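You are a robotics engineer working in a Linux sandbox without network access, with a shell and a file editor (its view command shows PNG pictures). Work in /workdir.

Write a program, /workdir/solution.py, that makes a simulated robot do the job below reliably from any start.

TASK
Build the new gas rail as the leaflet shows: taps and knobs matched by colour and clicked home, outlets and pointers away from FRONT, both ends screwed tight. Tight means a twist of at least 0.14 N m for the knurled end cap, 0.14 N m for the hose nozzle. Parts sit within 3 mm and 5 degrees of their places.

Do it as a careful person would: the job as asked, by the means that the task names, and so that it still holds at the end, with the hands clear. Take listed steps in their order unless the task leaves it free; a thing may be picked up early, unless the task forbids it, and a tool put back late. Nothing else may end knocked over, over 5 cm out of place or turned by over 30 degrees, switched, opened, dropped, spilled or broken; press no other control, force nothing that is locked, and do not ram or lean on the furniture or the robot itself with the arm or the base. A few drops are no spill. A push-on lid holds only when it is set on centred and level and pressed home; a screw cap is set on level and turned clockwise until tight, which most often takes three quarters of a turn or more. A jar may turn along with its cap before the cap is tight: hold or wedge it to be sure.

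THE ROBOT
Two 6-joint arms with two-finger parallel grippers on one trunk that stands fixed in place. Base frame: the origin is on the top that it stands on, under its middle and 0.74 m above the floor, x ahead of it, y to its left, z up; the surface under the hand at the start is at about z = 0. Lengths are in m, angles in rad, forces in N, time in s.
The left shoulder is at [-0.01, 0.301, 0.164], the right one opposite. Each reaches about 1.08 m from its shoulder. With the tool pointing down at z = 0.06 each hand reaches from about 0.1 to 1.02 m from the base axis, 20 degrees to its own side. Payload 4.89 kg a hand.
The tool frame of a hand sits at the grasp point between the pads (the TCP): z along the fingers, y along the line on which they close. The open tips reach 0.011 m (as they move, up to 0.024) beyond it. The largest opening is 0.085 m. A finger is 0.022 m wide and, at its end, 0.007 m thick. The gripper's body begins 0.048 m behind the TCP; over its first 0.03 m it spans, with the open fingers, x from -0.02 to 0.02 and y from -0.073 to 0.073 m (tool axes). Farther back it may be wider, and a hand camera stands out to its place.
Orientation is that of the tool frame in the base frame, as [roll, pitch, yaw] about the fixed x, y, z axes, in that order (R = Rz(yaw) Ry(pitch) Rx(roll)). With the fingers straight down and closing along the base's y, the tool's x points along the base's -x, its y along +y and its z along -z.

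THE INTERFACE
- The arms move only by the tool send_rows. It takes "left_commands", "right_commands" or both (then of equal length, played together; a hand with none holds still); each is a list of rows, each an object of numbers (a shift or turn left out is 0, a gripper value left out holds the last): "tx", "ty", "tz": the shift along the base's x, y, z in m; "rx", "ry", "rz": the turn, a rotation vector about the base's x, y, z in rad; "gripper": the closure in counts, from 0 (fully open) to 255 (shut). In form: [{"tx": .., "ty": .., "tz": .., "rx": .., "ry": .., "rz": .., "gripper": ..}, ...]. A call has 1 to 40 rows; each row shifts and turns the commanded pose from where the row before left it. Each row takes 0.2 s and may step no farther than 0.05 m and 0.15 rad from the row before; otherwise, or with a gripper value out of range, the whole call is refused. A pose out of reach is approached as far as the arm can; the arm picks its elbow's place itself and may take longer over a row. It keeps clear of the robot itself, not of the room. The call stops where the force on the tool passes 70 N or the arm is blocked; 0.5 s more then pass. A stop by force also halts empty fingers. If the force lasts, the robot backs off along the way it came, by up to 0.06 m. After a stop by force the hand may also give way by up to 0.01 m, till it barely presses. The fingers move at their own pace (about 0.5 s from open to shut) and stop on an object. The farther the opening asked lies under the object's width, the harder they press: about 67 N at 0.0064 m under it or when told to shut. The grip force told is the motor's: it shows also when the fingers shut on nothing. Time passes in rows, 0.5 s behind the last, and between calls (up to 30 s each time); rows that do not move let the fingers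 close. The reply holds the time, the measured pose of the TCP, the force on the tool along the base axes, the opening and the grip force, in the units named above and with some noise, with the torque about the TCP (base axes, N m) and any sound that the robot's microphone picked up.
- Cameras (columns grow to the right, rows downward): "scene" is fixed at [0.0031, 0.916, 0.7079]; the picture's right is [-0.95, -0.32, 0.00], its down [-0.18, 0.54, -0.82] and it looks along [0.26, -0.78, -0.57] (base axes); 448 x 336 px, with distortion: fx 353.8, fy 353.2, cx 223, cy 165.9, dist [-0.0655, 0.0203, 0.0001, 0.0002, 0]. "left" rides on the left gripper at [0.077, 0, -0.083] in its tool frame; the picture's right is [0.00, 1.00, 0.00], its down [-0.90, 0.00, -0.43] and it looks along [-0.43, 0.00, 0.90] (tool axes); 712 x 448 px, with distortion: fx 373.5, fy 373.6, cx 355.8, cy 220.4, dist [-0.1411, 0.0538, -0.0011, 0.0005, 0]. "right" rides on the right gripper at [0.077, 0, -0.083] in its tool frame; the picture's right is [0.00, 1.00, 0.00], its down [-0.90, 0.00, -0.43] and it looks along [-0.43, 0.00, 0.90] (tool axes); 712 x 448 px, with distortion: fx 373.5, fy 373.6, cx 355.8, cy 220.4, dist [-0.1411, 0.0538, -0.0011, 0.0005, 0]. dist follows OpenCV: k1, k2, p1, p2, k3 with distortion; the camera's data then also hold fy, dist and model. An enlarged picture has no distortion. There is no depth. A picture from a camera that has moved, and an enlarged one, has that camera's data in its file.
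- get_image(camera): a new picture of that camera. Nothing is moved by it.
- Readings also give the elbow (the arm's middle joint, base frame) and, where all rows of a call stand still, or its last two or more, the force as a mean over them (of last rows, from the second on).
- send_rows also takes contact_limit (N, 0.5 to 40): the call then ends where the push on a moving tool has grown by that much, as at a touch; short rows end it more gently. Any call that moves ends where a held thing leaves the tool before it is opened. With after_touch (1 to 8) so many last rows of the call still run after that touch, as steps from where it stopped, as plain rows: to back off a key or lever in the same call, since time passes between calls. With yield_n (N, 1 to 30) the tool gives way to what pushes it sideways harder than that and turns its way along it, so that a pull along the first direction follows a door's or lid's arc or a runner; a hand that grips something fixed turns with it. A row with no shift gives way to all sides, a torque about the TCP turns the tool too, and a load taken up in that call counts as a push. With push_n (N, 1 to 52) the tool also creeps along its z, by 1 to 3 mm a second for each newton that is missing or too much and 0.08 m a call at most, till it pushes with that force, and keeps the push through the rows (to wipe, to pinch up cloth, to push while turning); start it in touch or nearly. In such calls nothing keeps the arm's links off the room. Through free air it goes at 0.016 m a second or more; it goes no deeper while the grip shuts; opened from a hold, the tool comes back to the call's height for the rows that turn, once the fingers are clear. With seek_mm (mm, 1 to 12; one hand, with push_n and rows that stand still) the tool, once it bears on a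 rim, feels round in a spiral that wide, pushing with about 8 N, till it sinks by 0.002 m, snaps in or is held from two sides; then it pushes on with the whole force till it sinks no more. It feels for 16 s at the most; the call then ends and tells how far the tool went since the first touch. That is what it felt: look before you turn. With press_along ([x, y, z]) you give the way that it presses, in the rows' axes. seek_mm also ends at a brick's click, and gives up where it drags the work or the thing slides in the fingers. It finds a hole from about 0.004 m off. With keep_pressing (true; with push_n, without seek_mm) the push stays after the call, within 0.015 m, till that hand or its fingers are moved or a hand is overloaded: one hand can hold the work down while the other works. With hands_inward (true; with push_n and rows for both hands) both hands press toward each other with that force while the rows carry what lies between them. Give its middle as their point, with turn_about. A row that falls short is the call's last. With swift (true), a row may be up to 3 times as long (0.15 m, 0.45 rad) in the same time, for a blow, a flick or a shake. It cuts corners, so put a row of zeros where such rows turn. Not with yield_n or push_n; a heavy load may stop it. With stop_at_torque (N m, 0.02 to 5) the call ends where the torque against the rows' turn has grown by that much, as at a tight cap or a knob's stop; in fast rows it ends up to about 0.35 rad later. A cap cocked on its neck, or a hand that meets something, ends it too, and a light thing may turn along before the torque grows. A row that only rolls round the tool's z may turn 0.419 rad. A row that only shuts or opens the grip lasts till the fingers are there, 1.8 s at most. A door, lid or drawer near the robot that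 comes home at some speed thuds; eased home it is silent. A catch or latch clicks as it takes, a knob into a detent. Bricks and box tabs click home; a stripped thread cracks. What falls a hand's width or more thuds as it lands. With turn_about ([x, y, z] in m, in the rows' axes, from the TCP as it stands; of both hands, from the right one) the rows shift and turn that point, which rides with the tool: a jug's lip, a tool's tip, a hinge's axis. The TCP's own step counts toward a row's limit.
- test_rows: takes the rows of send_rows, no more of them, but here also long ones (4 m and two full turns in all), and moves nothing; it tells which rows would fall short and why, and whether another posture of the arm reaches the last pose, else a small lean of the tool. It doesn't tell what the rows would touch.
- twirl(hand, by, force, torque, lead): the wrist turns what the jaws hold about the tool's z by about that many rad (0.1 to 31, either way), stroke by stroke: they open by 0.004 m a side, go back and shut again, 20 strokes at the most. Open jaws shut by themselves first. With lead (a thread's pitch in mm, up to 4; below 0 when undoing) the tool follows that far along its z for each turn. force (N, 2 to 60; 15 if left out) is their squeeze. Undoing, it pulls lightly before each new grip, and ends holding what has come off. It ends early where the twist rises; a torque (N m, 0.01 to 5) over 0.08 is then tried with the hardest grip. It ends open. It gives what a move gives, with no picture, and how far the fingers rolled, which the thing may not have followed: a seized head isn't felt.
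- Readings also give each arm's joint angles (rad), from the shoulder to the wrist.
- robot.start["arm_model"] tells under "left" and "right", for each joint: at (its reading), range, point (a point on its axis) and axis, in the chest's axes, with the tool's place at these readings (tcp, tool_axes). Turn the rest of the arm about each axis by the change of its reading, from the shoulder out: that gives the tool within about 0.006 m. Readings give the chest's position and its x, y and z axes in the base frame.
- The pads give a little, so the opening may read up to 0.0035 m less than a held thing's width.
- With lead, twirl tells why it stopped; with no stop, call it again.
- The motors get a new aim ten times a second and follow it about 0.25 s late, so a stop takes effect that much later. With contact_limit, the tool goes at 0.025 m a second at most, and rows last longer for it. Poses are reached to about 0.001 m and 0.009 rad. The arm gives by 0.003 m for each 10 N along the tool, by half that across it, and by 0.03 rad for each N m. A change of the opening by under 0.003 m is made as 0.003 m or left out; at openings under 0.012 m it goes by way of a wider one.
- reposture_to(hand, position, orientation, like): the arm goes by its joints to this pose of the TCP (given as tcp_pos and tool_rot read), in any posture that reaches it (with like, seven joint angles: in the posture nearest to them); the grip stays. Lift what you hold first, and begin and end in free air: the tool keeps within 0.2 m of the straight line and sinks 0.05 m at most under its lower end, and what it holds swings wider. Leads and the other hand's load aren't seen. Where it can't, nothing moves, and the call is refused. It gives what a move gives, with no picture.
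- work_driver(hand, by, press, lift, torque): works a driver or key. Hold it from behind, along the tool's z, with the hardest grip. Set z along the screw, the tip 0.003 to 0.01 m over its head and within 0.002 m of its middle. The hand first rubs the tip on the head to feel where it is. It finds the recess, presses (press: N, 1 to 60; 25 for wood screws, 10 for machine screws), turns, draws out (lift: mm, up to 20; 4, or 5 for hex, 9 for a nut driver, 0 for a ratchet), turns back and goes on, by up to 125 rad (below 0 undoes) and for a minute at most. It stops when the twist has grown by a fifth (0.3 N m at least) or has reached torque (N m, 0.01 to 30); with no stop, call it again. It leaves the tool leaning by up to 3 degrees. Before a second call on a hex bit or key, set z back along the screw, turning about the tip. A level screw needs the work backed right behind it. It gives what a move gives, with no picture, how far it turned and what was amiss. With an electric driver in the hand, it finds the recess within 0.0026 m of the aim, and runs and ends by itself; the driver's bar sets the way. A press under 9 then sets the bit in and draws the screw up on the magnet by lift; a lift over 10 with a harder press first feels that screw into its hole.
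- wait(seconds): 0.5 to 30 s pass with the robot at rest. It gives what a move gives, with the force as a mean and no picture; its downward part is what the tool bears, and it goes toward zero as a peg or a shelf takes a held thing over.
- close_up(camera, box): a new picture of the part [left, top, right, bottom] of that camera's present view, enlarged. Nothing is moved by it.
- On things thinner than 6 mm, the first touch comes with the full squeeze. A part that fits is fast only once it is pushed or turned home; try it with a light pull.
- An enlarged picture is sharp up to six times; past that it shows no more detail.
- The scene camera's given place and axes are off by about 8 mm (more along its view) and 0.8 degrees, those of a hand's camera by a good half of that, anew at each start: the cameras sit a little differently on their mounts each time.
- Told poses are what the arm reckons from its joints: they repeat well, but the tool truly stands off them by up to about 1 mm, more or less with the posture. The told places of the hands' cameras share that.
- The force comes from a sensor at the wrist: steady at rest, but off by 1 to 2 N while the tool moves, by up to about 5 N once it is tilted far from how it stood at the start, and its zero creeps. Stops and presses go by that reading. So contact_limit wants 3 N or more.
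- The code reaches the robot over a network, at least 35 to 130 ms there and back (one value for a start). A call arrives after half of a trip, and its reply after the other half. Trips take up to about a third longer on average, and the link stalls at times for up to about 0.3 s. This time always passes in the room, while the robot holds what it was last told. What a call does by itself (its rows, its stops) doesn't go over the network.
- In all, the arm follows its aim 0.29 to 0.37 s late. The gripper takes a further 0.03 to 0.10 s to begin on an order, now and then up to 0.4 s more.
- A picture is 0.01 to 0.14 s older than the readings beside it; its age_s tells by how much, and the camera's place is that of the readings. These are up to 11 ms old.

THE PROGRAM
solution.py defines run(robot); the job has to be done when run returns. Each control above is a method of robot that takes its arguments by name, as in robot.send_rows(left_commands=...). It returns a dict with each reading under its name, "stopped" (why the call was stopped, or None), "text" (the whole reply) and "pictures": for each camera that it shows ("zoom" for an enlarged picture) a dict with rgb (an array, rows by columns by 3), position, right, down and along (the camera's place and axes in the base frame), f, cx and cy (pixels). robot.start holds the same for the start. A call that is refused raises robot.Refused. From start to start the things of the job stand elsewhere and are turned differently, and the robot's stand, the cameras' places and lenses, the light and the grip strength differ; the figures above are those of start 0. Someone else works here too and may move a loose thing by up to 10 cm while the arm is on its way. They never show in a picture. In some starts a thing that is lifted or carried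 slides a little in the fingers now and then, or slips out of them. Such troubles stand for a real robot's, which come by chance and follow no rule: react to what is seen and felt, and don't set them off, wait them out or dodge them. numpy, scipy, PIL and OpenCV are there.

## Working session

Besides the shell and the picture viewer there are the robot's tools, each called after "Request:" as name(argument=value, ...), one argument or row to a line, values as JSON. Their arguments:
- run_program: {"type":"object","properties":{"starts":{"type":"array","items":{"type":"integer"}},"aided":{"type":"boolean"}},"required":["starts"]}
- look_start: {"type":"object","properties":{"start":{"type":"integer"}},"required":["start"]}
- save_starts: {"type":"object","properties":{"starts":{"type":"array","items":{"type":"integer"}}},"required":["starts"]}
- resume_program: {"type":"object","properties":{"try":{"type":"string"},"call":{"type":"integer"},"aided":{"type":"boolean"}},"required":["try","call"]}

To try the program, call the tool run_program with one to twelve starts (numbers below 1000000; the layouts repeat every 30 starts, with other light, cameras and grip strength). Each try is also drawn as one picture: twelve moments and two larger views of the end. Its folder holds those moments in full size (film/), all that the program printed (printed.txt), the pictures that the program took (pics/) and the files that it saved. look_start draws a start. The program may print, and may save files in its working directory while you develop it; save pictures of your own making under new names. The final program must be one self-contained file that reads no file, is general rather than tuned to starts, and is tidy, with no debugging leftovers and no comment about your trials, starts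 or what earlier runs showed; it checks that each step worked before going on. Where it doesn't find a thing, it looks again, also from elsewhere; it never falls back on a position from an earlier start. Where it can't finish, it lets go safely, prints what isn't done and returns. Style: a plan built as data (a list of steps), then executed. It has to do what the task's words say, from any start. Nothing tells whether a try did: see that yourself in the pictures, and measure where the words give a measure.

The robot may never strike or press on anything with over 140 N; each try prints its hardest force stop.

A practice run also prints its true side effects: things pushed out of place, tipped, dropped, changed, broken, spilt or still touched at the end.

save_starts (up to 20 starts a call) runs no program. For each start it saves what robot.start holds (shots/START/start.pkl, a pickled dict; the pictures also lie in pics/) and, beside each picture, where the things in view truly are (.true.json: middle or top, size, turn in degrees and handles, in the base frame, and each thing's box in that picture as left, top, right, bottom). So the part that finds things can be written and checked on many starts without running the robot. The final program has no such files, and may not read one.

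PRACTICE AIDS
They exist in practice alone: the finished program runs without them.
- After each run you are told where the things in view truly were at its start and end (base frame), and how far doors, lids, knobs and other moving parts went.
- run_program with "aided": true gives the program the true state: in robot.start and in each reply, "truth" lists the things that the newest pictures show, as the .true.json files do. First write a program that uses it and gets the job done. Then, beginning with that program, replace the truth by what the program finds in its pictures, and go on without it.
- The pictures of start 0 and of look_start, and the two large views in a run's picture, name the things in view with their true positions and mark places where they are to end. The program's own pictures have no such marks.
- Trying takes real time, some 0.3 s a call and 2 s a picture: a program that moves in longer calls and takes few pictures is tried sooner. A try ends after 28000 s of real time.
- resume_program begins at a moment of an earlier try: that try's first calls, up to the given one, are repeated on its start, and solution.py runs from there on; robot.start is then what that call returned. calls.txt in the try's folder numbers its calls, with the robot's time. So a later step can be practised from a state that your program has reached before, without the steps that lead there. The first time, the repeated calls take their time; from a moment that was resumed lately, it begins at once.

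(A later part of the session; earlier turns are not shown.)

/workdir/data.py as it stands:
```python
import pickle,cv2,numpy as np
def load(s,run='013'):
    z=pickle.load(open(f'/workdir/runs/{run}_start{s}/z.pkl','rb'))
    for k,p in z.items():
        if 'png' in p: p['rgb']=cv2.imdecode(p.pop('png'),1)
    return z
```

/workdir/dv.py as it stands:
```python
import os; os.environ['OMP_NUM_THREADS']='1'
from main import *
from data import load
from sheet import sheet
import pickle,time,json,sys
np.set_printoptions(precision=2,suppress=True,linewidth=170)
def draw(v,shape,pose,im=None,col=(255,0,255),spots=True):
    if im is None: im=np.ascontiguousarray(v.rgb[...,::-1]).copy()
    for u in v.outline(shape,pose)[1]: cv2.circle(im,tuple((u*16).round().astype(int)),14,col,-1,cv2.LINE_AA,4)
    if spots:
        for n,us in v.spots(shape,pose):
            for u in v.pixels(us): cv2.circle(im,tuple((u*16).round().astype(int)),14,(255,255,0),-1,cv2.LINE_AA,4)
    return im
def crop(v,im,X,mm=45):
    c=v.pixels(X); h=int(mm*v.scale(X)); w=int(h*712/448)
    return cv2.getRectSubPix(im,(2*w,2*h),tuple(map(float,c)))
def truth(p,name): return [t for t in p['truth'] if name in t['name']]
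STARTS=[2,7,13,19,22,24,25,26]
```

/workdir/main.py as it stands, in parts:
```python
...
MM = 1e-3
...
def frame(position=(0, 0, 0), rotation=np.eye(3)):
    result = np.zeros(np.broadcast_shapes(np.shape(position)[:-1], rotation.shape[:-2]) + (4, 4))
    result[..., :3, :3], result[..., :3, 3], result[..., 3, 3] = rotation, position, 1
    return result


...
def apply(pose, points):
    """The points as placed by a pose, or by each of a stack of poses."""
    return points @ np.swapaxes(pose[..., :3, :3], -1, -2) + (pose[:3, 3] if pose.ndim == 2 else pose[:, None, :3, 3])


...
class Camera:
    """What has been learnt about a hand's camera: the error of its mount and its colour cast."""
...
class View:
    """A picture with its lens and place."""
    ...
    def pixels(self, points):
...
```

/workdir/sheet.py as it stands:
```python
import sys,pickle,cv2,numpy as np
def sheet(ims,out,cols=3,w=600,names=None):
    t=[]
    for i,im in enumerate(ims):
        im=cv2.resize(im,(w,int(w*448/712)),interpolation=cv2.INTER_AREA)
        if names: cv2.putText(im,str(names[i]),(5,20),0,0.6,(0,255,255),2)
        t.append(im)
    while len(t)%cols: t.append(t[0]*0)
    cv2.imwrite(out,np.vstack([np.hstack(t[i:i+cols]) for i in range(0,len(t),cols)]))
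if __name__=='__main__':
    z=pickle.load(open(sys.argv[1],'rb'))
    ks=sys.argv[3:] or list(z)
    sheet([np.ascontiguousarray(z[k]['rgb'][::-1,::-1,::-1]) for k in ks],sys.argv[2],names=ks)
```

View /workdir/v/a.png

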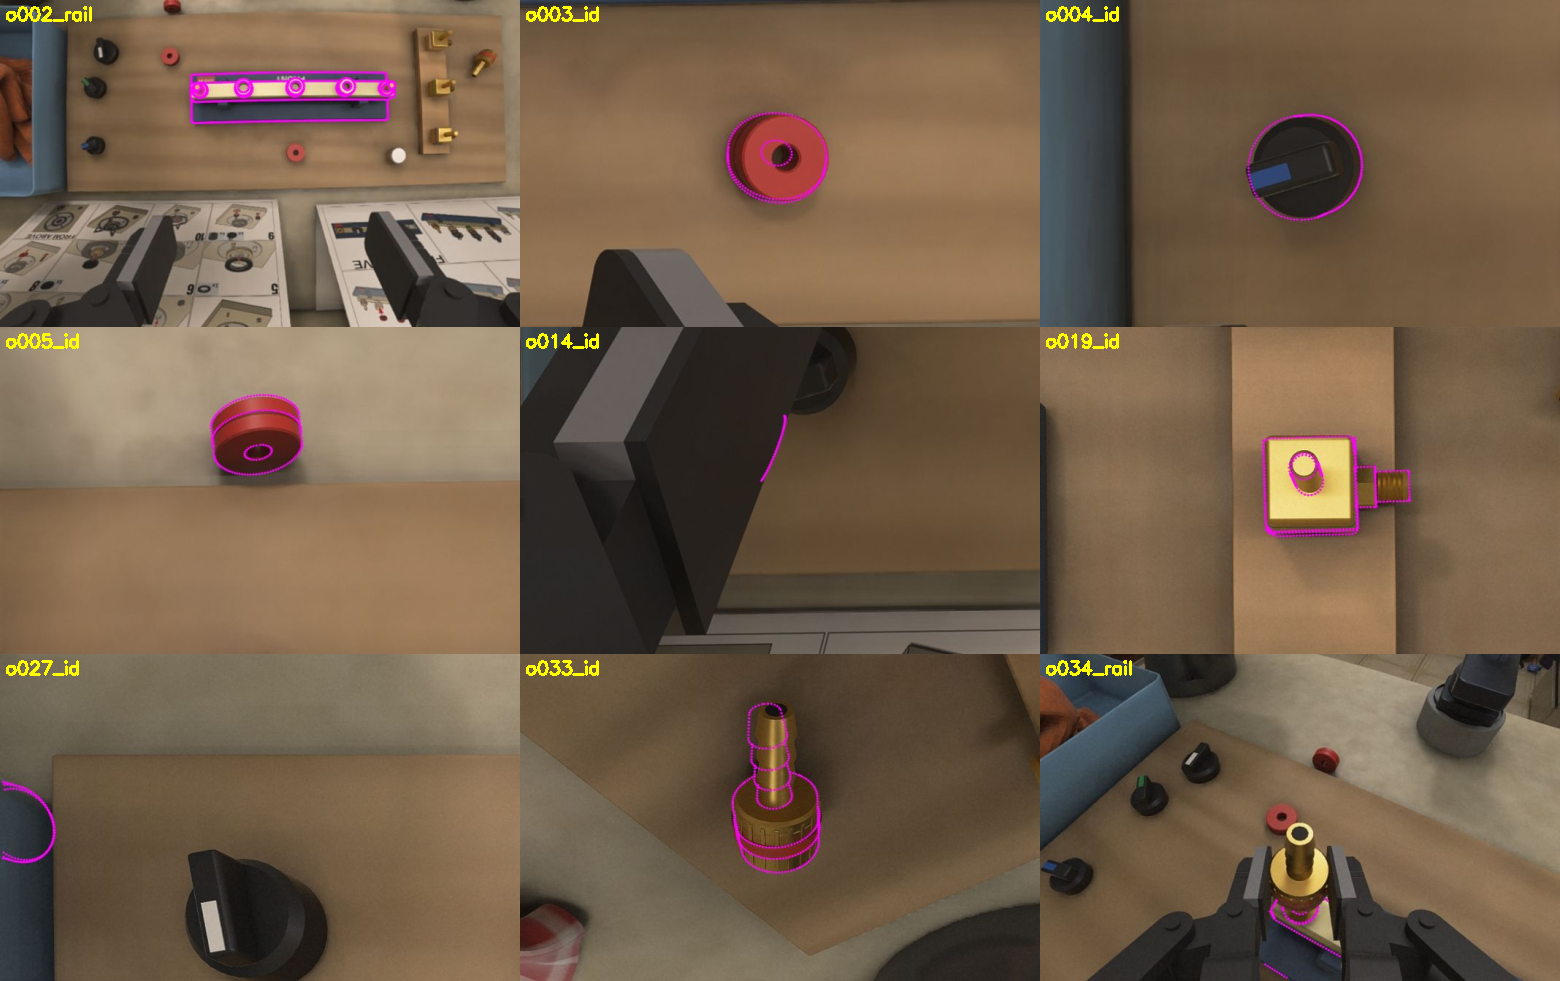

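```bash
cd /workdir/runs/015_start2 && sed -n '208,372p' log.txt | grep -v "ID end\|ID .* tap" | cut -c1-200 | sed 's/  */ /g; s/the commanded.*//; s/(left hand)//'
```

```text
 845.3 #79 == put_on hose nozzle
 845.3 #79 GRIP hose nozzle left cost 2.3 lean 30 slant 56 open 43 tool [254. 419.2 39.5] hold [-4. 0. 18.5] [0.83, -0.0, -0.56] goal [321.1 -60.7 73.4]
 920.6 #80 . l 27 [ -84.4 37.3 -179.9] 2.61 126 -> [254.1 419.2 129.5] F [-0.2, -1.3, 1.7] Tz -0.08 w 0.0431 0.2 q 2.386 
 920.6 #80 ID hose nozzle 0.64 [244.1 425.8 26.3] tilt87 z>-33 x>146 [0.64] o079_id.jpg TRUE hose nozzle [255. 419. 26.] y-132.0 t86
 920.6 #80 GRIP hose nozzle left cost 2.2 lean 30 slant 57 open 43 tool [254.7 418.8 40.3] hold [-4. 0. 18.5] [0.84, 0.0, -0.55] goal [321.1 -60.7 73.4]
 924.6 #81 . l 5 [ 0.6 -0.4 -54.2] 0.02 126 -> [254.5 418.6 75.9] F [-0.1, -1.5, 1.4] Tz -0.1 w 0.0431 0.0 q 2.396 
 926.9 #82 . l 8 [ 0. 0. -35.6] 0.00 {'contact_limit': 6} -> [254.6 418.8 39.9] F [-0.7, -1.7, 1.6] Tz -0.11 w 0.0431 0.1 q 2.396 
 928.2 #83 . l 1 [0. 0. 0.] 0.00 255 -> [254.6 418.8 40. ] F [-1.0, -2.0, 1.7] Tz -0.11 w 0.0268 61.6 q 2.396 
 928.2 #83 == insert hose nozzle
 929.8 #84 . l 4 [ 0. 0. 120.] 0.00 -> [254.5 418.6 159.5] F [-0.3, -0.8, 0.3] Tz -0.08 w 0.0268 61.8 q 2.396 
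 936.7 #85 . l 31 [ 76. -469.9 -26.1] 2.19 -> [330.6 -51.4 133.6] F [-2.1, -3.2, -4.0] Tz -0.07 w 0.0264 62.1 q 0.953 
 936.7 #85 RAIL 0.64 [321.6 79. -0.7] [ 0.3 -0.2 -0. ] -0.01 
 936.7 #85 FIT check_load 0.81 d [-2.2 -0. 8.9] [-0. 18. -0.] o080_check_load.jpg
 940.4 #86 . l 4 [-0.2 -0.8 -0.4] 0.31 -> [330.7 -52.3 133.4] F [-2.5, -1.7, -2.9] Tz 0.07 w 0.0264 61.9 q 1.229 
 941.5 #87 . l 2 [-0.3 0.1 -5.2] 0.01 -> [330. -51.7 128.1] F [-1.7, -2.1, -3.0] Tz -0.01 w 0.0264 61.6 q 1.222 
 943.3 #88 . l 8 [ 0. 0. -14.9] 0.00 {'contact_limit': 6} -> [330.1 -52.1 122.3] F [-2.1, -3.4, -1.2] Tz -0.01 w 0.0264 61.8 q 1.222 row 6 : the force on the tool changed by as mu
 960.1 #89 . l 3 [0. 0. 0.] 0.00 {'push_n': 8, 'seek_mm': 4, 'press_along': [0, 0, -1]} -> [328.2 -53.6 109.7] F [-1.4, -2.1, -1.8] Tz -0.01 w 0.0264 62.3 q 1.176 row 3 : it sank and b
 961.0 #90 . l 1 [0. 0. 0.1] 0.00 -> [328.2 -53.6 109.7] F [-1.8, -2.4, -2.0] Tz -0.01 w 0.0264 61.9 q 1.176 
 961.0 #90 == screw hose nozzle
 961.0 #90 == regrip hose nozzle
 962.0 #91 . l 1 [0. 0. 0.] 0.00 138 -> [328.2 -53.6 109.7] F [-2.6, -2.4, -2.0] Tz 0.02 w 0.0391 0.1 q 1.176 
 963.5 #92 . l 3 [ 0. 0. 70.3] 0.00 -> [328. -53.5 180.4] F [-2.0, -1.9, -3.0] Tz 0.0 w 0.0391 0.0 q 1.176 
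 966.2 #93 . l 10 [ -6.3 -7.4 -19.5] 0.85 138 -> [321.7 -60.9 161. ] F [0.4, -0.3, 0.0] Tz 0.01 w 0.0391 0.0 q 1.087 
 966.2 #93 RAIL 0.53 [321.9 79.4 -1. ] [ 0.3 0.4 -0.3] -0.13 
 966.2 #93 FIT examine 0.56 d [-0.1 -0.2 2.9] [0.3 0.7 0.4] o081_examine.jpg
 968.5 #94 . l 2 [ -0. 0.4 -27.5] 0.00 -> [321.7 -60.9 133.8] F [-0.1, -0.5, 0.2] Tz 0.05 w 0.0391 0.2 q 1.087 
 970.6 #95 . l 7 [ 0. 0. -30.3] 0.00 {'contact_limit': 6} -> [321.7 -61.3 103. ] F [-0.6, -0.1, 0.0] Tz 0.03 w 0.0391 0.2 q 1.087 
 971.7 #96 . l 2 [-0. 0.8 0.5] 0.00 -> [321.9 -59.6 103.9] F [-0.2, -0.4, -0.3] Tz 0.01 w 0.0391 0.0 q 1.082 
 973.2 #97 . l 1 [0. 0. 0.] 0.00 147 -> [321.8 -59.6 103.9] F [-0.3, -0.4, -0.2] Tz 0.01 w 0.0365 0.1 q 1.082 
 975.1 #98 . l 6 [0. 0. 0.] 1.72 -> [321.9 -59.6 103.7] F [0.2, -0.9, -0.2] Tz 0.01 w 0.0365 0.1 q 2.803 
 976.4 #99 . l 1 [0. 0. 0.] 0.00 179 -> [322. -59.6 103.8] F [0.4, -0.5, 0.2] Tz 0.02 w 0.0268 17.3 q 2.794 
 980.4 #100 . l 15 [ 0. 0. -1.2] 5.60 {'stop_at_torque': 0.1} -> [322.2 -59.7 102.2] F [0.2, 0.9, -0.4] Tz 0.04 w 0.0268 17.6 q -2.806 
 981.5 #101 . l 1 [0. 0. 0.] 0.00 147 -> [322.2 -59.7 102.2] F [-0.2, 0.2, -0.5] Tz 0.02 w 0.0365 0.0 q -2.8 
 985.2 #102 . l 15 [0. 0. 0.] 5.60 -> [322.5 -59.6 102.6] F [-0.6, -0.5, 0.1] Tz 0.02 w 0.0365 0.0 q 2.8 
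 986.5 #103 . l 1 [0. 0. 0.] 0.00 179 -> [322.1 -59.7 102.8] F [-0.6, -0.7, 0.3] Tz 0.0 w 0.0268 17.4 q 2.8 
 991.8 #104 . l 15 [ 0. 0. -1.2] 5.60 {'stop_at_torque': 0.1} -> [322.4 -59.7 100.9] F [-0.6, -1.1, -0.9] Tz 0.0 w 0.0268 17.1 q -2.806 
 992.9 #105 . l 1 [0. 0. 0.] 0.00 147 -> [322.3 -60. 101.4] F [-0.2, 0.2, -1.2] Tz 0.02 w 0.0365 0.0 q -2.805 
 996.5 #106 . l 15 [0. 0. 0.] 5.61 -> [322.3 -59.6 101. ] F [-0.4, -0.5, 0.6] Tz 0.02 w 0.0365 0.0 q 2.801 
 997.6 #107 . l 1 [0. 0. 0.] 0.00 179 -> [322.3 -60. 101.3] F [-0.9, -0.8, 0.5] Tz 0.01 w 0.0264 6.2 q 2.801 
1001.7 #108 . l 15 [ 0. 0. -1.2] 5.60 {'stop_at_torque': 0.1} -> [322.4 -60. 99.8] F [0.1, -0.4, -3.4] Tz 0.05 w 0.0264 6.0 q -2.803 
1002.8 #109 . l 1 [0. 0. 0.] 0.00 147 -> [322.3 -59.9 100.6] F [-0.2, 0.0, -0.8] Tz 0.01 w 0.0365 0.0 q -2.803 
1006.5 #110 . l 15 [0. 0. 0.] 5.60 -> [321.7 -60. 100. ] F [0.2, 0.1, -0.4] Tz 0.01 w 0.0365 0.0 q 2.806 
1007.6 #111 . l 1 [0. 0. 0.] 0.00 179 -> [321.9 -60. 100.2] F [1.2, 0.4, 0.2] Tz 0.01 w 0.0268 5.8 q 2.803 
1010.0 #112 . l 15 [ 0. 0. -0.6] 5.60 {'stop_at_torque': 0.1} -> [321.4 -60.1 99.5] F [-2.1, -1.2, 0.0] Tz -0.1 w 0.0264 15.1 q 1.051 row 7 : the torque grew by the amount asked; th
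1011.1 #113 . l 1 [0. 0. 0.] 0.00 255 -> [321.4 -60.1 99.5] F [-2.2, -2.3, -0.6] Tz 0.02 w 0.0264 60.0 q 1.052 
1012.8 #114 . l 13 [0. 0. 0.] 1.20 {'stop_at_torque': 0.2} -> [321.4 -59.9 99.5] F [0.5, -0.2, -0.2] Tz -0.19 w 0.0264 60.1 q 0.831 row 4 : the torque grew by the amount asked; the com
1012.8 #114 == inspect hose nozzle
1013.9 #115 . l 1 [0. 0. 0.] 0.00 138 -> [321.4 -59.9 99.4] F [0.6, -0.2, 0.4] Tz 0.02 w 0.0395 0.1 q 0.84 
1015.1 #116 . l 2 [ 0. 0. 40.6] 0.00 -> [321.2 -59.9 140.2] F [-0.4, -0.1, -0.4] Tz 0.0 w 0.0395 0.1 q 0.84 
1016.6 #117 . l 4 [ 0.5 -0.6 20.4] 0.03 138 -> [321.5 -60.6 160.4] F [0.4, 0.2, -0.3] Tz 0.0 w 0.0395 0.2 q 0.824 
1016.6 #117 RAIL 0.77 [321.8 79.4 -1.3] [-0.1 -0. -0.3] -0.20 
1016.6 #117 FIT examine 0.58 d [-0.2 -0.2 -1.1] [ 0.6 -0. 0.2] o082_examine.jpg
1016.6 #117 == put_on end cap
1016.6 #117 GRIP end cap left cost 0.3 lean 0 slant 0 open 42 tool [421. 257.3 38.6] hold [ 0. 0. 15.5] [0.0, 0.0, -1.0] goal [322.3 219.4 72.6]
1021.4 #118 . l 12 [ 99.5 317.9 -31.8] 0.80 129 -> [421.3 257.7 128.3] F [0.1, -0.1, -0.4] Tz 0.01 w 0.0424 0.1 q 0.874 
1021.4 #118 GRIP end cap left cost 0.3 lean 0 slant 0 open 42 tool [422.9 255.6 38.9] hold [-0. -0. 15.5] [-0.0, 0.0, -1.0] goal [322.3 219.4 72.6]
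1025.3 #119 . l 5 [ 1.6 -2.1 -54.4] 0.01 129 -> [422.8 255.4 74.3] F [0.1, 0.2, 0.2] Tz 0.02 w 0.0424 0.1 q 0.869 
1027.6 #120 . l 8 [ 0. 0. -35.4] 0.00 {'contact_limit': 6} -> [423. 255.4 39.1] F [0.0, -0.3, 0.2] Tz 0.03 w 0.0424 0.2 q 0.869 
1028.7 #121 . l 1 [0. 0. 0.] 0.00 255 -> [423. 255.4 39.2] F [0.2, -0.3, 0.2] Tz 0.02 w 0.0256 61.8 q 0.869 
1028.7 #121 == insert end cap
1029.8 #122 . l 2 [ 0. 0. 40.8] 0.00 -> [422.4 255.4 80. ] F [0.5, 0.4, -0.7] Tz -0.01 w 0.0256 61.8 q 0.869 
1031.9 #123 . l 7 [-100. -35.9 55.1] 0.27 -> [322.8 219.5 135. ] F [0.1, -0.6, -1.2] Tz 0.01 w 0.0256 61.5 q 0.75 
1031.9 #123 RAIL 0.81 [320.8 79.1 -0.9] [-1. -0.3 0.4] -0.35 
1031.9 #123 FIT check_load 0.68 d [ 0.6 -0.8 -0.2] [-0.1 0.3 -0. ] o084_check_load.jpg
1035.7 #124 . l 2 [ -1. 0.6 -11.7] 0.01 -> [321.8 220.2 123.4] F [-0.4, -0.1, -1.5] Tz 0.02 w 0.0256 62.1 q 0.752 
1036.8 #125 . l 2 [ 0. -0.1 -5.1] 0.01 -> [322. 220.1 117.9] F [-0.2, -0.4, -0.3] Tz 0.01 w 0.0256 61.5 q 0.756 
1038.0 #126 . l 8 [ 0. 0. -14.6] 0.00 {'contact_limit': 6} -> [322. 220. 117.5] F [-0.3, -0.6, 0.6] Tz 0.02 w 0.0256 62.0 q 0.756 row 3 : the force on the tool changed by as muc
1043.2 #127 . l 3 [0. 0. 0.] 0.00 {'push_n': 8, 'seek_mm': 4, 'press_along': [0, 0, -1]} -> [320.3 219.2 106.9] F [0.5, -1.2, 1.1] Tz 0.02 w 0.0256 61.4 q 0.759 row 3 : it sank and bea
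1044.1 #128 . l 1 [ 0.1 -0.1 0.1] 0.00 -> [320.3 219.2 106.9] F [-0.1, -1.0, 0.6] Tz 0.02 w 0.0256 61.8 q 0.759 
1045.3 #129 . l 2 [ 0. 0. -3.6] 0.00 {'contact_limit': 6} -> [320.3 219.2 106.9] F [0.0, -0.7, 0.9] Tz 0.03 w 0.0256 61.7 q 0.759 row 2 : the force on the tool changed by as much as
1046.2 #130 . l 1 [ 0. -0. 0.1] 0.00 -> [320.3 219.2 106.9] F [0.0, -0.6, 0.5] Tz 0.03 w 0.0256 61.8 q 0.759 
1047.4 #131 . l 2 [ 0. 0. -3.6] 0.00 {'contact_limit': 6} -> [320.3 219.2 106.9] F [0.2, -0.9, 0.7] Tz 0.02 w 0.0256 61.6 q 0.759 row 2 : the force on the tool changed by as much as
1048.3 #132 . l 1 [ 0.1 -0.1 0. ] 0.00 -> [320.3 219.2 106.9] F [-0.1, -0.9, 0.5] Tz 0.02 w 0.0256 61.5 q 0.759 
1049.5 #133 . l 2 [ 0. 0. -3.6] 0.00 {'contact_limit': 6} -> [320.3 219.2 106.9] F [0.0, -0.7, 0.7] Tz 0.02 w 0.0256 61.8 q 0.759 row 2 : the force on the tool changed by as much as
1050.6 #134 . l 2 [ 0. 0. 28.4] 0.00 -> [320.3 218.8 135.1] F [-0.5, 0.5, -1.5] Tz 0.0 w 0.026 61.9 q 0.761 
1050.6 #134 RAIL 0.80 [320.7 83.1 -0.8] [-0.1 4. 0.1] -0.23 
1050.6 #134 FIT check_load 0.71 d [-0. -0. -0.2] [-0.1 -1. -0. ] o085_check_load.jpg
1054.3 #135 . l 2 [ 1.2 5.4 -11.9] 0.02 -> [321.9 224.7 123.3] F [-0.6, -0.2, -0.7] Tz 0.01 w 0.026 61.5 q 0.728 
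1055.4 #136 . l 2 [-0.4 -0.5 -5.1] 0.00 -> [321.1 224.2 118.3] F [0.0, 0.0, -0.8] Tz 0.02 w 0.026 61.5 q 0.731 
1056.6 #137 . l 8 [ 0. 0. -15.1] 0.00 {'contact_limit': 6} -> [321.3 224.3 117.7] F [0.6, -0.4, 0.1] Tz 0.01 w 0.026 61.3 q 0.731 row 3 : the force on the tool changed by as much 
1060.2 #138 . l 3 [0. 0. 0.] 0.00 {'push_n': 8, 'seek_mm': 4, 'press_along': [0, 0, -1]} -> [319.9 223.3 107.1] F [0.0, -1.3, 0.4] Tz 0.0 w 0.0256 61.5 q 0.728 row 3 : it sank and bear
1061.2 #139 . l 1 [ 0. -0.2 0.1] 0.00 -> [319.9 223.3 107.1] F [0.1, -0.7, 0.1] Tz 0.01 w 0.0256 62.1 q 0.728 
1062.4 #140 . l 2 [ 0. 0. -3.9] 0.00 {'contact_limit': 6} -> [319.9 223.3 107.1] F [0.1, -0.6, 0.3] Tz 0.0 w 0.0256 61.4 q 0.728 row 2 : the force on the tool changed by as much as 
1063.3 #141 . l 1 [ 0. -0.1 0. ] 0.00 -> [319.9 223.3 107.1] F [0.0, -0.5, 0.1] Tz 0.0 w 0.0256 61.9 q 0.728 
1064.5 #142 . l 2 [ 0. 0. -3.9] 0.00 {'contact_limit': 6} -> [319.9 223.3 107.1] F [0.1, -0.4, 0.6] Tz 0.01 w 0.0256 62.0 q 0.728 row 2 : the force on the tool changed by as much as
1065.4 #143 . l 1 [ 0. -0.1 0.1] 0.00 -> [319.9 223.3 107.1] F [0.1, -0.7, 0.3] Tz 0.0 w 0.0256 61.4 q 0.728 
1066.6 #144 . l 2 [ 0. 0. -3.9] 0.00 {'contact_limit': 6} -> [319.9 223.3 107.1] F [0.0, -0.7, 0.5] Tz 0.0 w 0.0256 61.8 q 0.728 row 2 : the force on the tool changed by as much as 
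1067.7 #145 . l 2 [ 0. 0. 28.1] 0.00 -> [319.7 223. 135.1] F [0.2, 0.0, -1.0] Tz 0.0 w 0.026 61.3 q 0.73 
1067.7 #145 RAIL 0.79 [320. 86.2 -1. ] [-0.7 3. -0.2] 0.06 
1067.7 #145 FIT check_load 0.71 d [-0.3 -0. 1.5] [-0. -1.8 -0. ] o086_check_load.jpg
1071.2 #146 . l 2 [ 0.7 4.4 -10.7] 0.03 -> [320.2 227.7 124.9] F [-0.3, -0.1, -1.2] Tz 0.03 w 0.026 61.2 q 0.705 
1072.3 #147 . l 2 [ 0.2 -0.3 -5.5] 0.00 -> [321.2 226.8 119.1] F [-0.5, -0.2, -0.4] Tz 0.03 w 0.026 61.0 q 0.717 
1073.6 #148 . l 8 [ 0. 0. -14.7] 0.00 {'contact_limit': 6} -> [320.5 226.6 116.8] F [-1.5, -2.2, -0.8] Tz 0.02 w 0.026 61.9 q 0.717 row 4 : the force on the tool changed by as muc
1092.5 #149 . l 3 [0. 0. 0.] 0.00 {'push_n': 8, 'seek_mm': 4, 'press_along': [0, 0, -1]} -> [318.2 232.3 106.4] F [3.4, 16.6, 0.8] Tz -0.19 w 0.0256 62.0 q 0.637 
1093.4 #150 . l 1 [0.6 2.5 0.1] 0.00 -> [318.2 232.3 106.4] F [1.4, 8.0, 0.5] Tz -0.15 w 0.0256 61.6 q 0.637 
1093.4 #150 == screw end cap
1093.4 #150 == regrip end cap
1094.9 #151 . l 1 [0. 0. 0.] 0.00 141 -> [318.1 232.3 106.3] F [0.1, -0.5, -0.4] Tz 0.0 w 0.0384 0.0 q 0.635 
1096.1 #152 . l 2 [ 0. 0. 33.7] 0.00 -> [317.6 230.6 140.2] F [0.0, -0.2, -0.4] Tz 0.01 w 0.0384 0.1 q 0.642 
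1097.6 #153 . l 4 [ 2.4 -4.3 20.2] 0.08 141 -> [319.7 226.8 160.3] F [0.2, -0.6, -0.6] Tz -0.01 w 0.0384 0.1 q 0.738 
1097.6 #153 RAIL 0.76 [319.6 91.7 -1.1] [-0.5 5.5 -0.1] 0.30 
1097.6 #153 FIT examine 0.72 d [-0.3 -0.1 5.7] [-0.1 0.1 0.4] o087_examine.jpg
1100.0 #154 . l 2 [ -0.8 5. -25. ] 0.01 -> [319.4 231.1 135.4] F [0.0, 0.0, -0.2] Tz 0.03 w 0.0384 0.0 q 0.724 
1102.1 #155 . l 7 [ 0. 0. -30.1] 0.00 {'contact_limit': 6} -> [319.5 231.2 105.5] F [-0.4, 0.1, 0.0] Tz 0.02 w 0.038 0.0 q 0.726 
1103.2 #156 . l 2 [-0.6 0.6 -0.2] 0.00 -> [318.9 231.8 104.6] F [-0.2, 0.0, -0.1] Tz 0.02 w 0.0384 0.0 q 0.724 
1104.1 #157 . l 1 [0. 0. 0.] 0.00 150 -> [318.9 231.8 104.6] F [-0.2, 0.0, -0.2] Tz 0.02 w 0.0352 0.1 q 0.724 
1106.2 #158 . l 7 [0. 0. 0.] 2.08 -> [319. 231.8 104.8] F [-0.1, -0.1, -1.1] Tz 0.01 w 0.0352 0.0 q 2.8 
1107.3 #159 . l 1 [0. 0. 0.] 0.00 182 -> [319.2 232.7 105.2] F [1.5, 2.3, -1.2] Tz 0.01 w 0.0253 4.8 q 2.789 
1111.0 #160 . l 15 [ 0. 0. -1.2] 5.60 {'stop_at_torque': 0.1} -> [318.9 232.6 103.3] F [-0.7, 4.2, 0.9] Tz 0.04 w 0.0256 5.1 q -2.81 
1112.5 #161 . l 1 [0. 0. 0.] 0.00 150 -> [318.9 232.7 103.2] F [-0.4, -1.0, 0.3] Tz 0.02 w 0.0352 0.0 q -2.81 
1116.3 #162 . l 15 [0. 0. 0.] 5.61 -> [319.2 232.1 103.4] F [0.9, -0.3, -0.9] Tz 0.01 w 0.0352 0.0 q 2.801 
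1117.4 #163 . l 1 [0. 0. 0.] 0.00 182 -> [319.3 232.4 103.3] F [2.5, 2.4, -0.6] Tz 0.02 w 0.0256 6.1 q 2.803 
1121.1 #164 . l 15 [ 0. 0. -1.2] 5.60 {'stop_at_torque': 0.1} -> [319.2 232.6 102.1] F [2.3, 1.6, -3.7] Tz 0.04 w 0.0256 5.6 q -2.81 
1122.6 #165 . l 1 [0. 0. 0.] 0.00 150 -> [319.2 232.7 102.1] F [-0.6, -0.8, -0.6] Tz 0.02 w 0.0348 0.1 q -2.812 
1126.3 #166 . l 15 [0. 0. 0.] 5.61 -> [318.8 232. 102.6] F [-0.2, -0.8, -0.7] Tz 0.0 w 0.0348 0.0 q 2.813 
1127.4 #167 . l 1 [0. 0. 0.] 0.00 182 -> [319.2 232.8 102.7] F [0.9, 2.4, 0.0] Tz -0.01 w 0.0256 7.2 q 2.812 
1132.7 #168 . l 15 [ 0. 0. -1.2] 5.60 {'stop_at_torque': 0.1} -> [318.5 232.6 100.9] F [-3.1, 3.0, 1.3] Tz 0.04 w 0.0256 6.3 q -2.791 
1134.2 #169 . l 1 [0. 0. 0.] 0.00 150 -> [318.4 232.6 100.9] F [-0.7, -0.3, 0.2] Tz 0.0 w 0.0352 0.1 q -2.793 
1137.8 #170 . l 15 [0. 0. 0.] 5.59 -> [318.8 231.9 100.9] F [0.4, -0.5, -0.6] Tz 0.0 w 0.0352 0.0 q 2.808 
1138.9 #171 . l 1 [0. 0. 0.] 0.00 182 -> [319.4 232.3 101.1] F [1.2, 1.8, -0.6] Tz 0.0 w 0.0256 6.1 q 2.806 
1141.1 #172 . l 15 [ 0. 0. -1.2] 5.60 {'stop_at_torque': 0.1} -> [318.6 232.1 100.4] F [0.4, 0.8, -0.8] Tz -0.04 w 0.0256 6.2 q 0.782 row 7 : the torque grew by the amount asked; the
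1142.2 #173 . l 1 [0. 0. 0.] 0.00 255 -> [318.6 232.1 100.4] F [0.4, 0.4, -0.7] Tz -0.02 w 0.0256 55.6 q 0.78 
1143.5 #174 . l 13 [0. 0. 0.] 1.20 {'stop_at_torque': 0.2} -> [318.5 232.1 100.4] F [-0.5, 0.6, -0.3] Tz -0.2 w 0.0256 56.5 q 0.665 row 4 : the torque grew by the amount asked; the comm
1143.5 #174 == inspect end cap
1144.6 #175 . l 1 [0. 0. 0.] 0.00 141 -> [318.5 232.1 100.4] F [-0.5, 0.5, -0.1] Tz 0.02 w 0.038 0.0 q 0.674 
1145.8 #176 . l 2 [ 0. 0. 39.6] 0.00 -> [318. 232.5 139.9] F [-0.3, -0.5, -1.2] Tz -0.01 w 0.038 0.1 q 0.674 
1147.3 #177 . l 4 [ 0.9 -0.7 20.4] 0.05 141 -> [319.1 231.8 160.1] F [0.4, 0.1, -1.0] Tz 0.0 w 0.038 0.1 q 0.719 
1147.3 #177 RAIL 0.75 [319.4 91.5 -1.1] [-0.1 -0.2 -0.1] 0.35 
1147.3 #177 FIT examine 0.69 d [-0.4 0.1 0.4] [-0.1 0.4 -0.4] o088_examine.jpg
1147.3 #177 == put_on blue tap
1147.3 #177 GRIP blue tap left cost 0.5 lean 0 slant 0 open 40 tool [391.4 329.1 55.7] hold [-0. -0. 15.5] [-0.0, -0.0, -1.0] goal [319.1 166.5 82.8]
1152.9 #178 . l 17 [ 72.3 97.3 -14.4] 1.05 135 -> [391.4 328.7 145.8] F [-0.2, -0.4, -0.2] Tz 0.01 w 0.0412 0.0 q 1.445 
1152.9 #178 GRIP blue tap left cost 0.5 lean 0 slant 0 open 40 tool [391.3 329.1 55.9] hold [ 0. -0. 15.5] [-0.0, 0.0, -1.0] goal [319.1 166.5 82.8]
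1172.7 #179 . l 5 [ -0.1 0.4 -54.9] 0.01 135 -> [391.7 329.1 91. ] F [-0.2, -1.0, -0.5] Tz 0.04 w 0.0412 0.1 q 1.449 
1175.2 #180 . l 8 [ 0. 0. -35.1] 0.00 {'contact_limit': 6} -> [391.3 329.3 55.6] F [-0.3, -0.5, -0.3] Tz 0.03 w 0.0412 0.0 q 1.449 
1176.3 #181 . l 1 [0. 0. 0.] 0.00 255 -> [391.2 329.3 55.8] F [-0.6, -0.4, 0.6] Tz 0.03 w 0.0249 61.6 q 1.449 
1176.3 #181 == insert blue tap
1177.8 #182 . l 3 [ 0. 0. 64.2] 0.00 -> [391.2 329.5 120. ] F [0.2, -0.4, -2.1] Tz 0.01 w 0.0249 61.0 q 1.449 
1183.0 #183 . l 23 [ -72.1 -162.9 22.3] 1.58 -> [319.3 166.5 142. ] F [0.1, -0.5, -1.7] Tz 0.0 w 0.0243 61.6 q 0.396 
1183.0 #183 RAIL 0.69 [319.9 91.4 -1.1] [ 0.5 -0. 0.1] 0.49 
1183.0 #183 FIT check_load 0.82 d [-0.8 -0.5 5.3] [-0.2 2.2 0. ] o090_check_load.jpg
1186.8 #184 . l 2 [-1.6 0.6 -6.4] 0.04 -> [317.5 166.6 135.8] F [0.3, 0.0, -1.3] Tz 0.02 w 0.0243 61.8 q 0.419 
1187.9 #185 . l 2 [ 0.2 0.5 -5.2] 0.01 -> [318.1 167.5 130.2] F [-0.4, -0.4, -1.4] Tz 0.01 w 0.0243 61.8 q 0.408 
1190.2 #186 . l 8 [ 0. 0. -14.6] 0.00 {'contact_limit': 6} -> [318.1 167.8 116.1] F [-0.2, -0.6, -1.6] Tz 0.03 w 0.0243 61.9 q 0.408 
1191.1 #187 . l 1 [ 0. -0. -0.4] 0.00 -> [318.2 167.8 116. ] F [-0.2, -0.8, -1.0] Tz 0.03 w 0.0243 62.1 q 0.408 
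1191.1 #187 == click blue tap
1192.0 #188 . l 1 [ 0. 0. -1.8] 0.00 -> [318.3 167.8 115.9] F [-0.9, -0.5, 4.2] Tz 0.04 w 0.0243 61.7 q 0.408 
1192.9 #189 . l 1 [-0.1 0. -1.8] 0.00 -> [318.3 167.6 115.9] F [-1.0, 2.5, 9.8] Tz 0.05 w 0.0243 61.4 q 0.412 
1193.7 #190 . l 1 [-0.1 0.5 -1.8] 0.00 -> [318.4 167.9 115.8] F [-1.7, -0.8, 14.9] Tz 0.03 w 0.0243 62.1 q 0.407 
1194.6 #191 . l 1 [-0.2 0. -1.8] 0.00 -> [318.3 167.8 115.8] F [-0.6, 0.9, 17.7] Tz 0.05 w 0.0243 61.7 q 0.41 
1195.5 #192 . l 1 [-0.1 0.3 -1.8] 0.00 -> [318.4 167.9 115.7] F [-3.9, -0.2, 23.7] Tz 0.05 w 0.0243 61.8 q 0.407 
1196.4 #193 . l 1 [-0.6 0.1 -1.8] 0.00 -> [318.2 167.9 115.6] F [-1.0, 0.3, 27.5] Tz 0.05 w 0.0243 61.9 q 0.408 
1197.3 #194 . l 1 [-0.1 0.2 -1.8] 0.00 -> [318.1 167.9 115.6] F [-1.3, 0.7, 30.4] Tz 0.05 w 0.0243 61.5 q 0.408 
1198.2 #195 . l 1 [-0.2 0.2 -1.8] 0.00 -> [318.1 167.6 114.8] F [-1.0, 0.6, 33.2] Tz 0.03 w 0.0243 62.3 q 0.41 snap 
1199.0 #196 . l 1 [-0.1 0.2 10.3] 0.00 -> [318. 167.7 114.8] F [6.3, -4.2, 5.3] Tz -0.01 w 0.0243 61.6 q 0.41 
1199.9 #197 . l 1 [ 1. -0.5 1.9] 0.00 -> [318.1 167.7 114.8] F [1.6, -4.8, 1.4] Tz 0.02 w 0.0243 62.3 q 0.41 
1199.9 #197 == inspect blue tap
1201.4 #198 . l 1 [0. 0. 0.] 0.00 147 -> [318.1 167.7 114.7] F [-0.3, -1.3, -0.4] Tz 0.03 w 0.0365 0.0 q 0.41 
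1202.8 #199 . l 3 [ 0. 0. 45.3] 0.00 -> [317.3 168.5 158.6] F [0.5, -0.4, -0.6] Tz -0.01 w 0.0365 0.0 q 0.405 
1204.3 #200 . l 4 [ 2. -2. 12.8] 0.04 147 -> [319. 166.9 171.4] F [0.0, -0.7, -0.5] Tz 0.02 w 0.0365 0.0 q 0.403 
1204.3 #200 RAIL 0.55 [320.1 91.6 -1.1] [ 0.1 0.1 -0.1] 0.51 
1204.3 #200 FIT examine 0.77 d [-0.3 0.2 0.6] [-0. 0.7 -0.5] o091_examine.jpg
1204.3 #200 == put_on green tap
```

```bash
cd /workdir && cat > t_f.py <<'E'
from dv import *
cal=pickle.load(open('cal.pkl','rb')); ims=[]
MOUNT=frame([.077,0,-.083],np.array([[0,1,0],[-.902,0,-.4317],[-.4317,0,.902]]).T)
for s,k in[(2,'left_first'),(19,'right_cal0'),(26,'left_cal1')]:
    z=load(s); cam=Camera(); cam.mount,cam.tint,rail=cal[s,k.split('_')[0]]; v=View(z[k],cam); tool=v.told@inv(MOUNT)
    for side in(-1,1):
        c=v.pixels(apply(tool,np.array([0,side*.046,-.003]))); x0,y0=int(c[0]-89),int(min(c[1]-56,448-150)); K=4
        im=cv2.resize(np.ascontiguousarray(v.rgb[y0:y0+150,x0:x0+178,::-1]),None,fx=K,fy=K,interpolation=cv2.INTER_CUBIC); im=np.uint8(255*(im/255)**.6)
        for x,y,zz in product((-11,11),(42.6,49.6),(11,-26.5)):
            u=(v.pixels(apply(tool,np.array([x,side*y,zz])*MM))-[x0,y0]+.5)*K-.5; cv2.circle(im,tuple(map(int,u)),3,(255,0,255),-1)
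        ims.append(im)
cv2.imwrite('v/a.png',np.vstack([np.hstack(ims[i:i+2]) for i in(0,2)]))
E
python t_f.py
```

```text
(no output)
```

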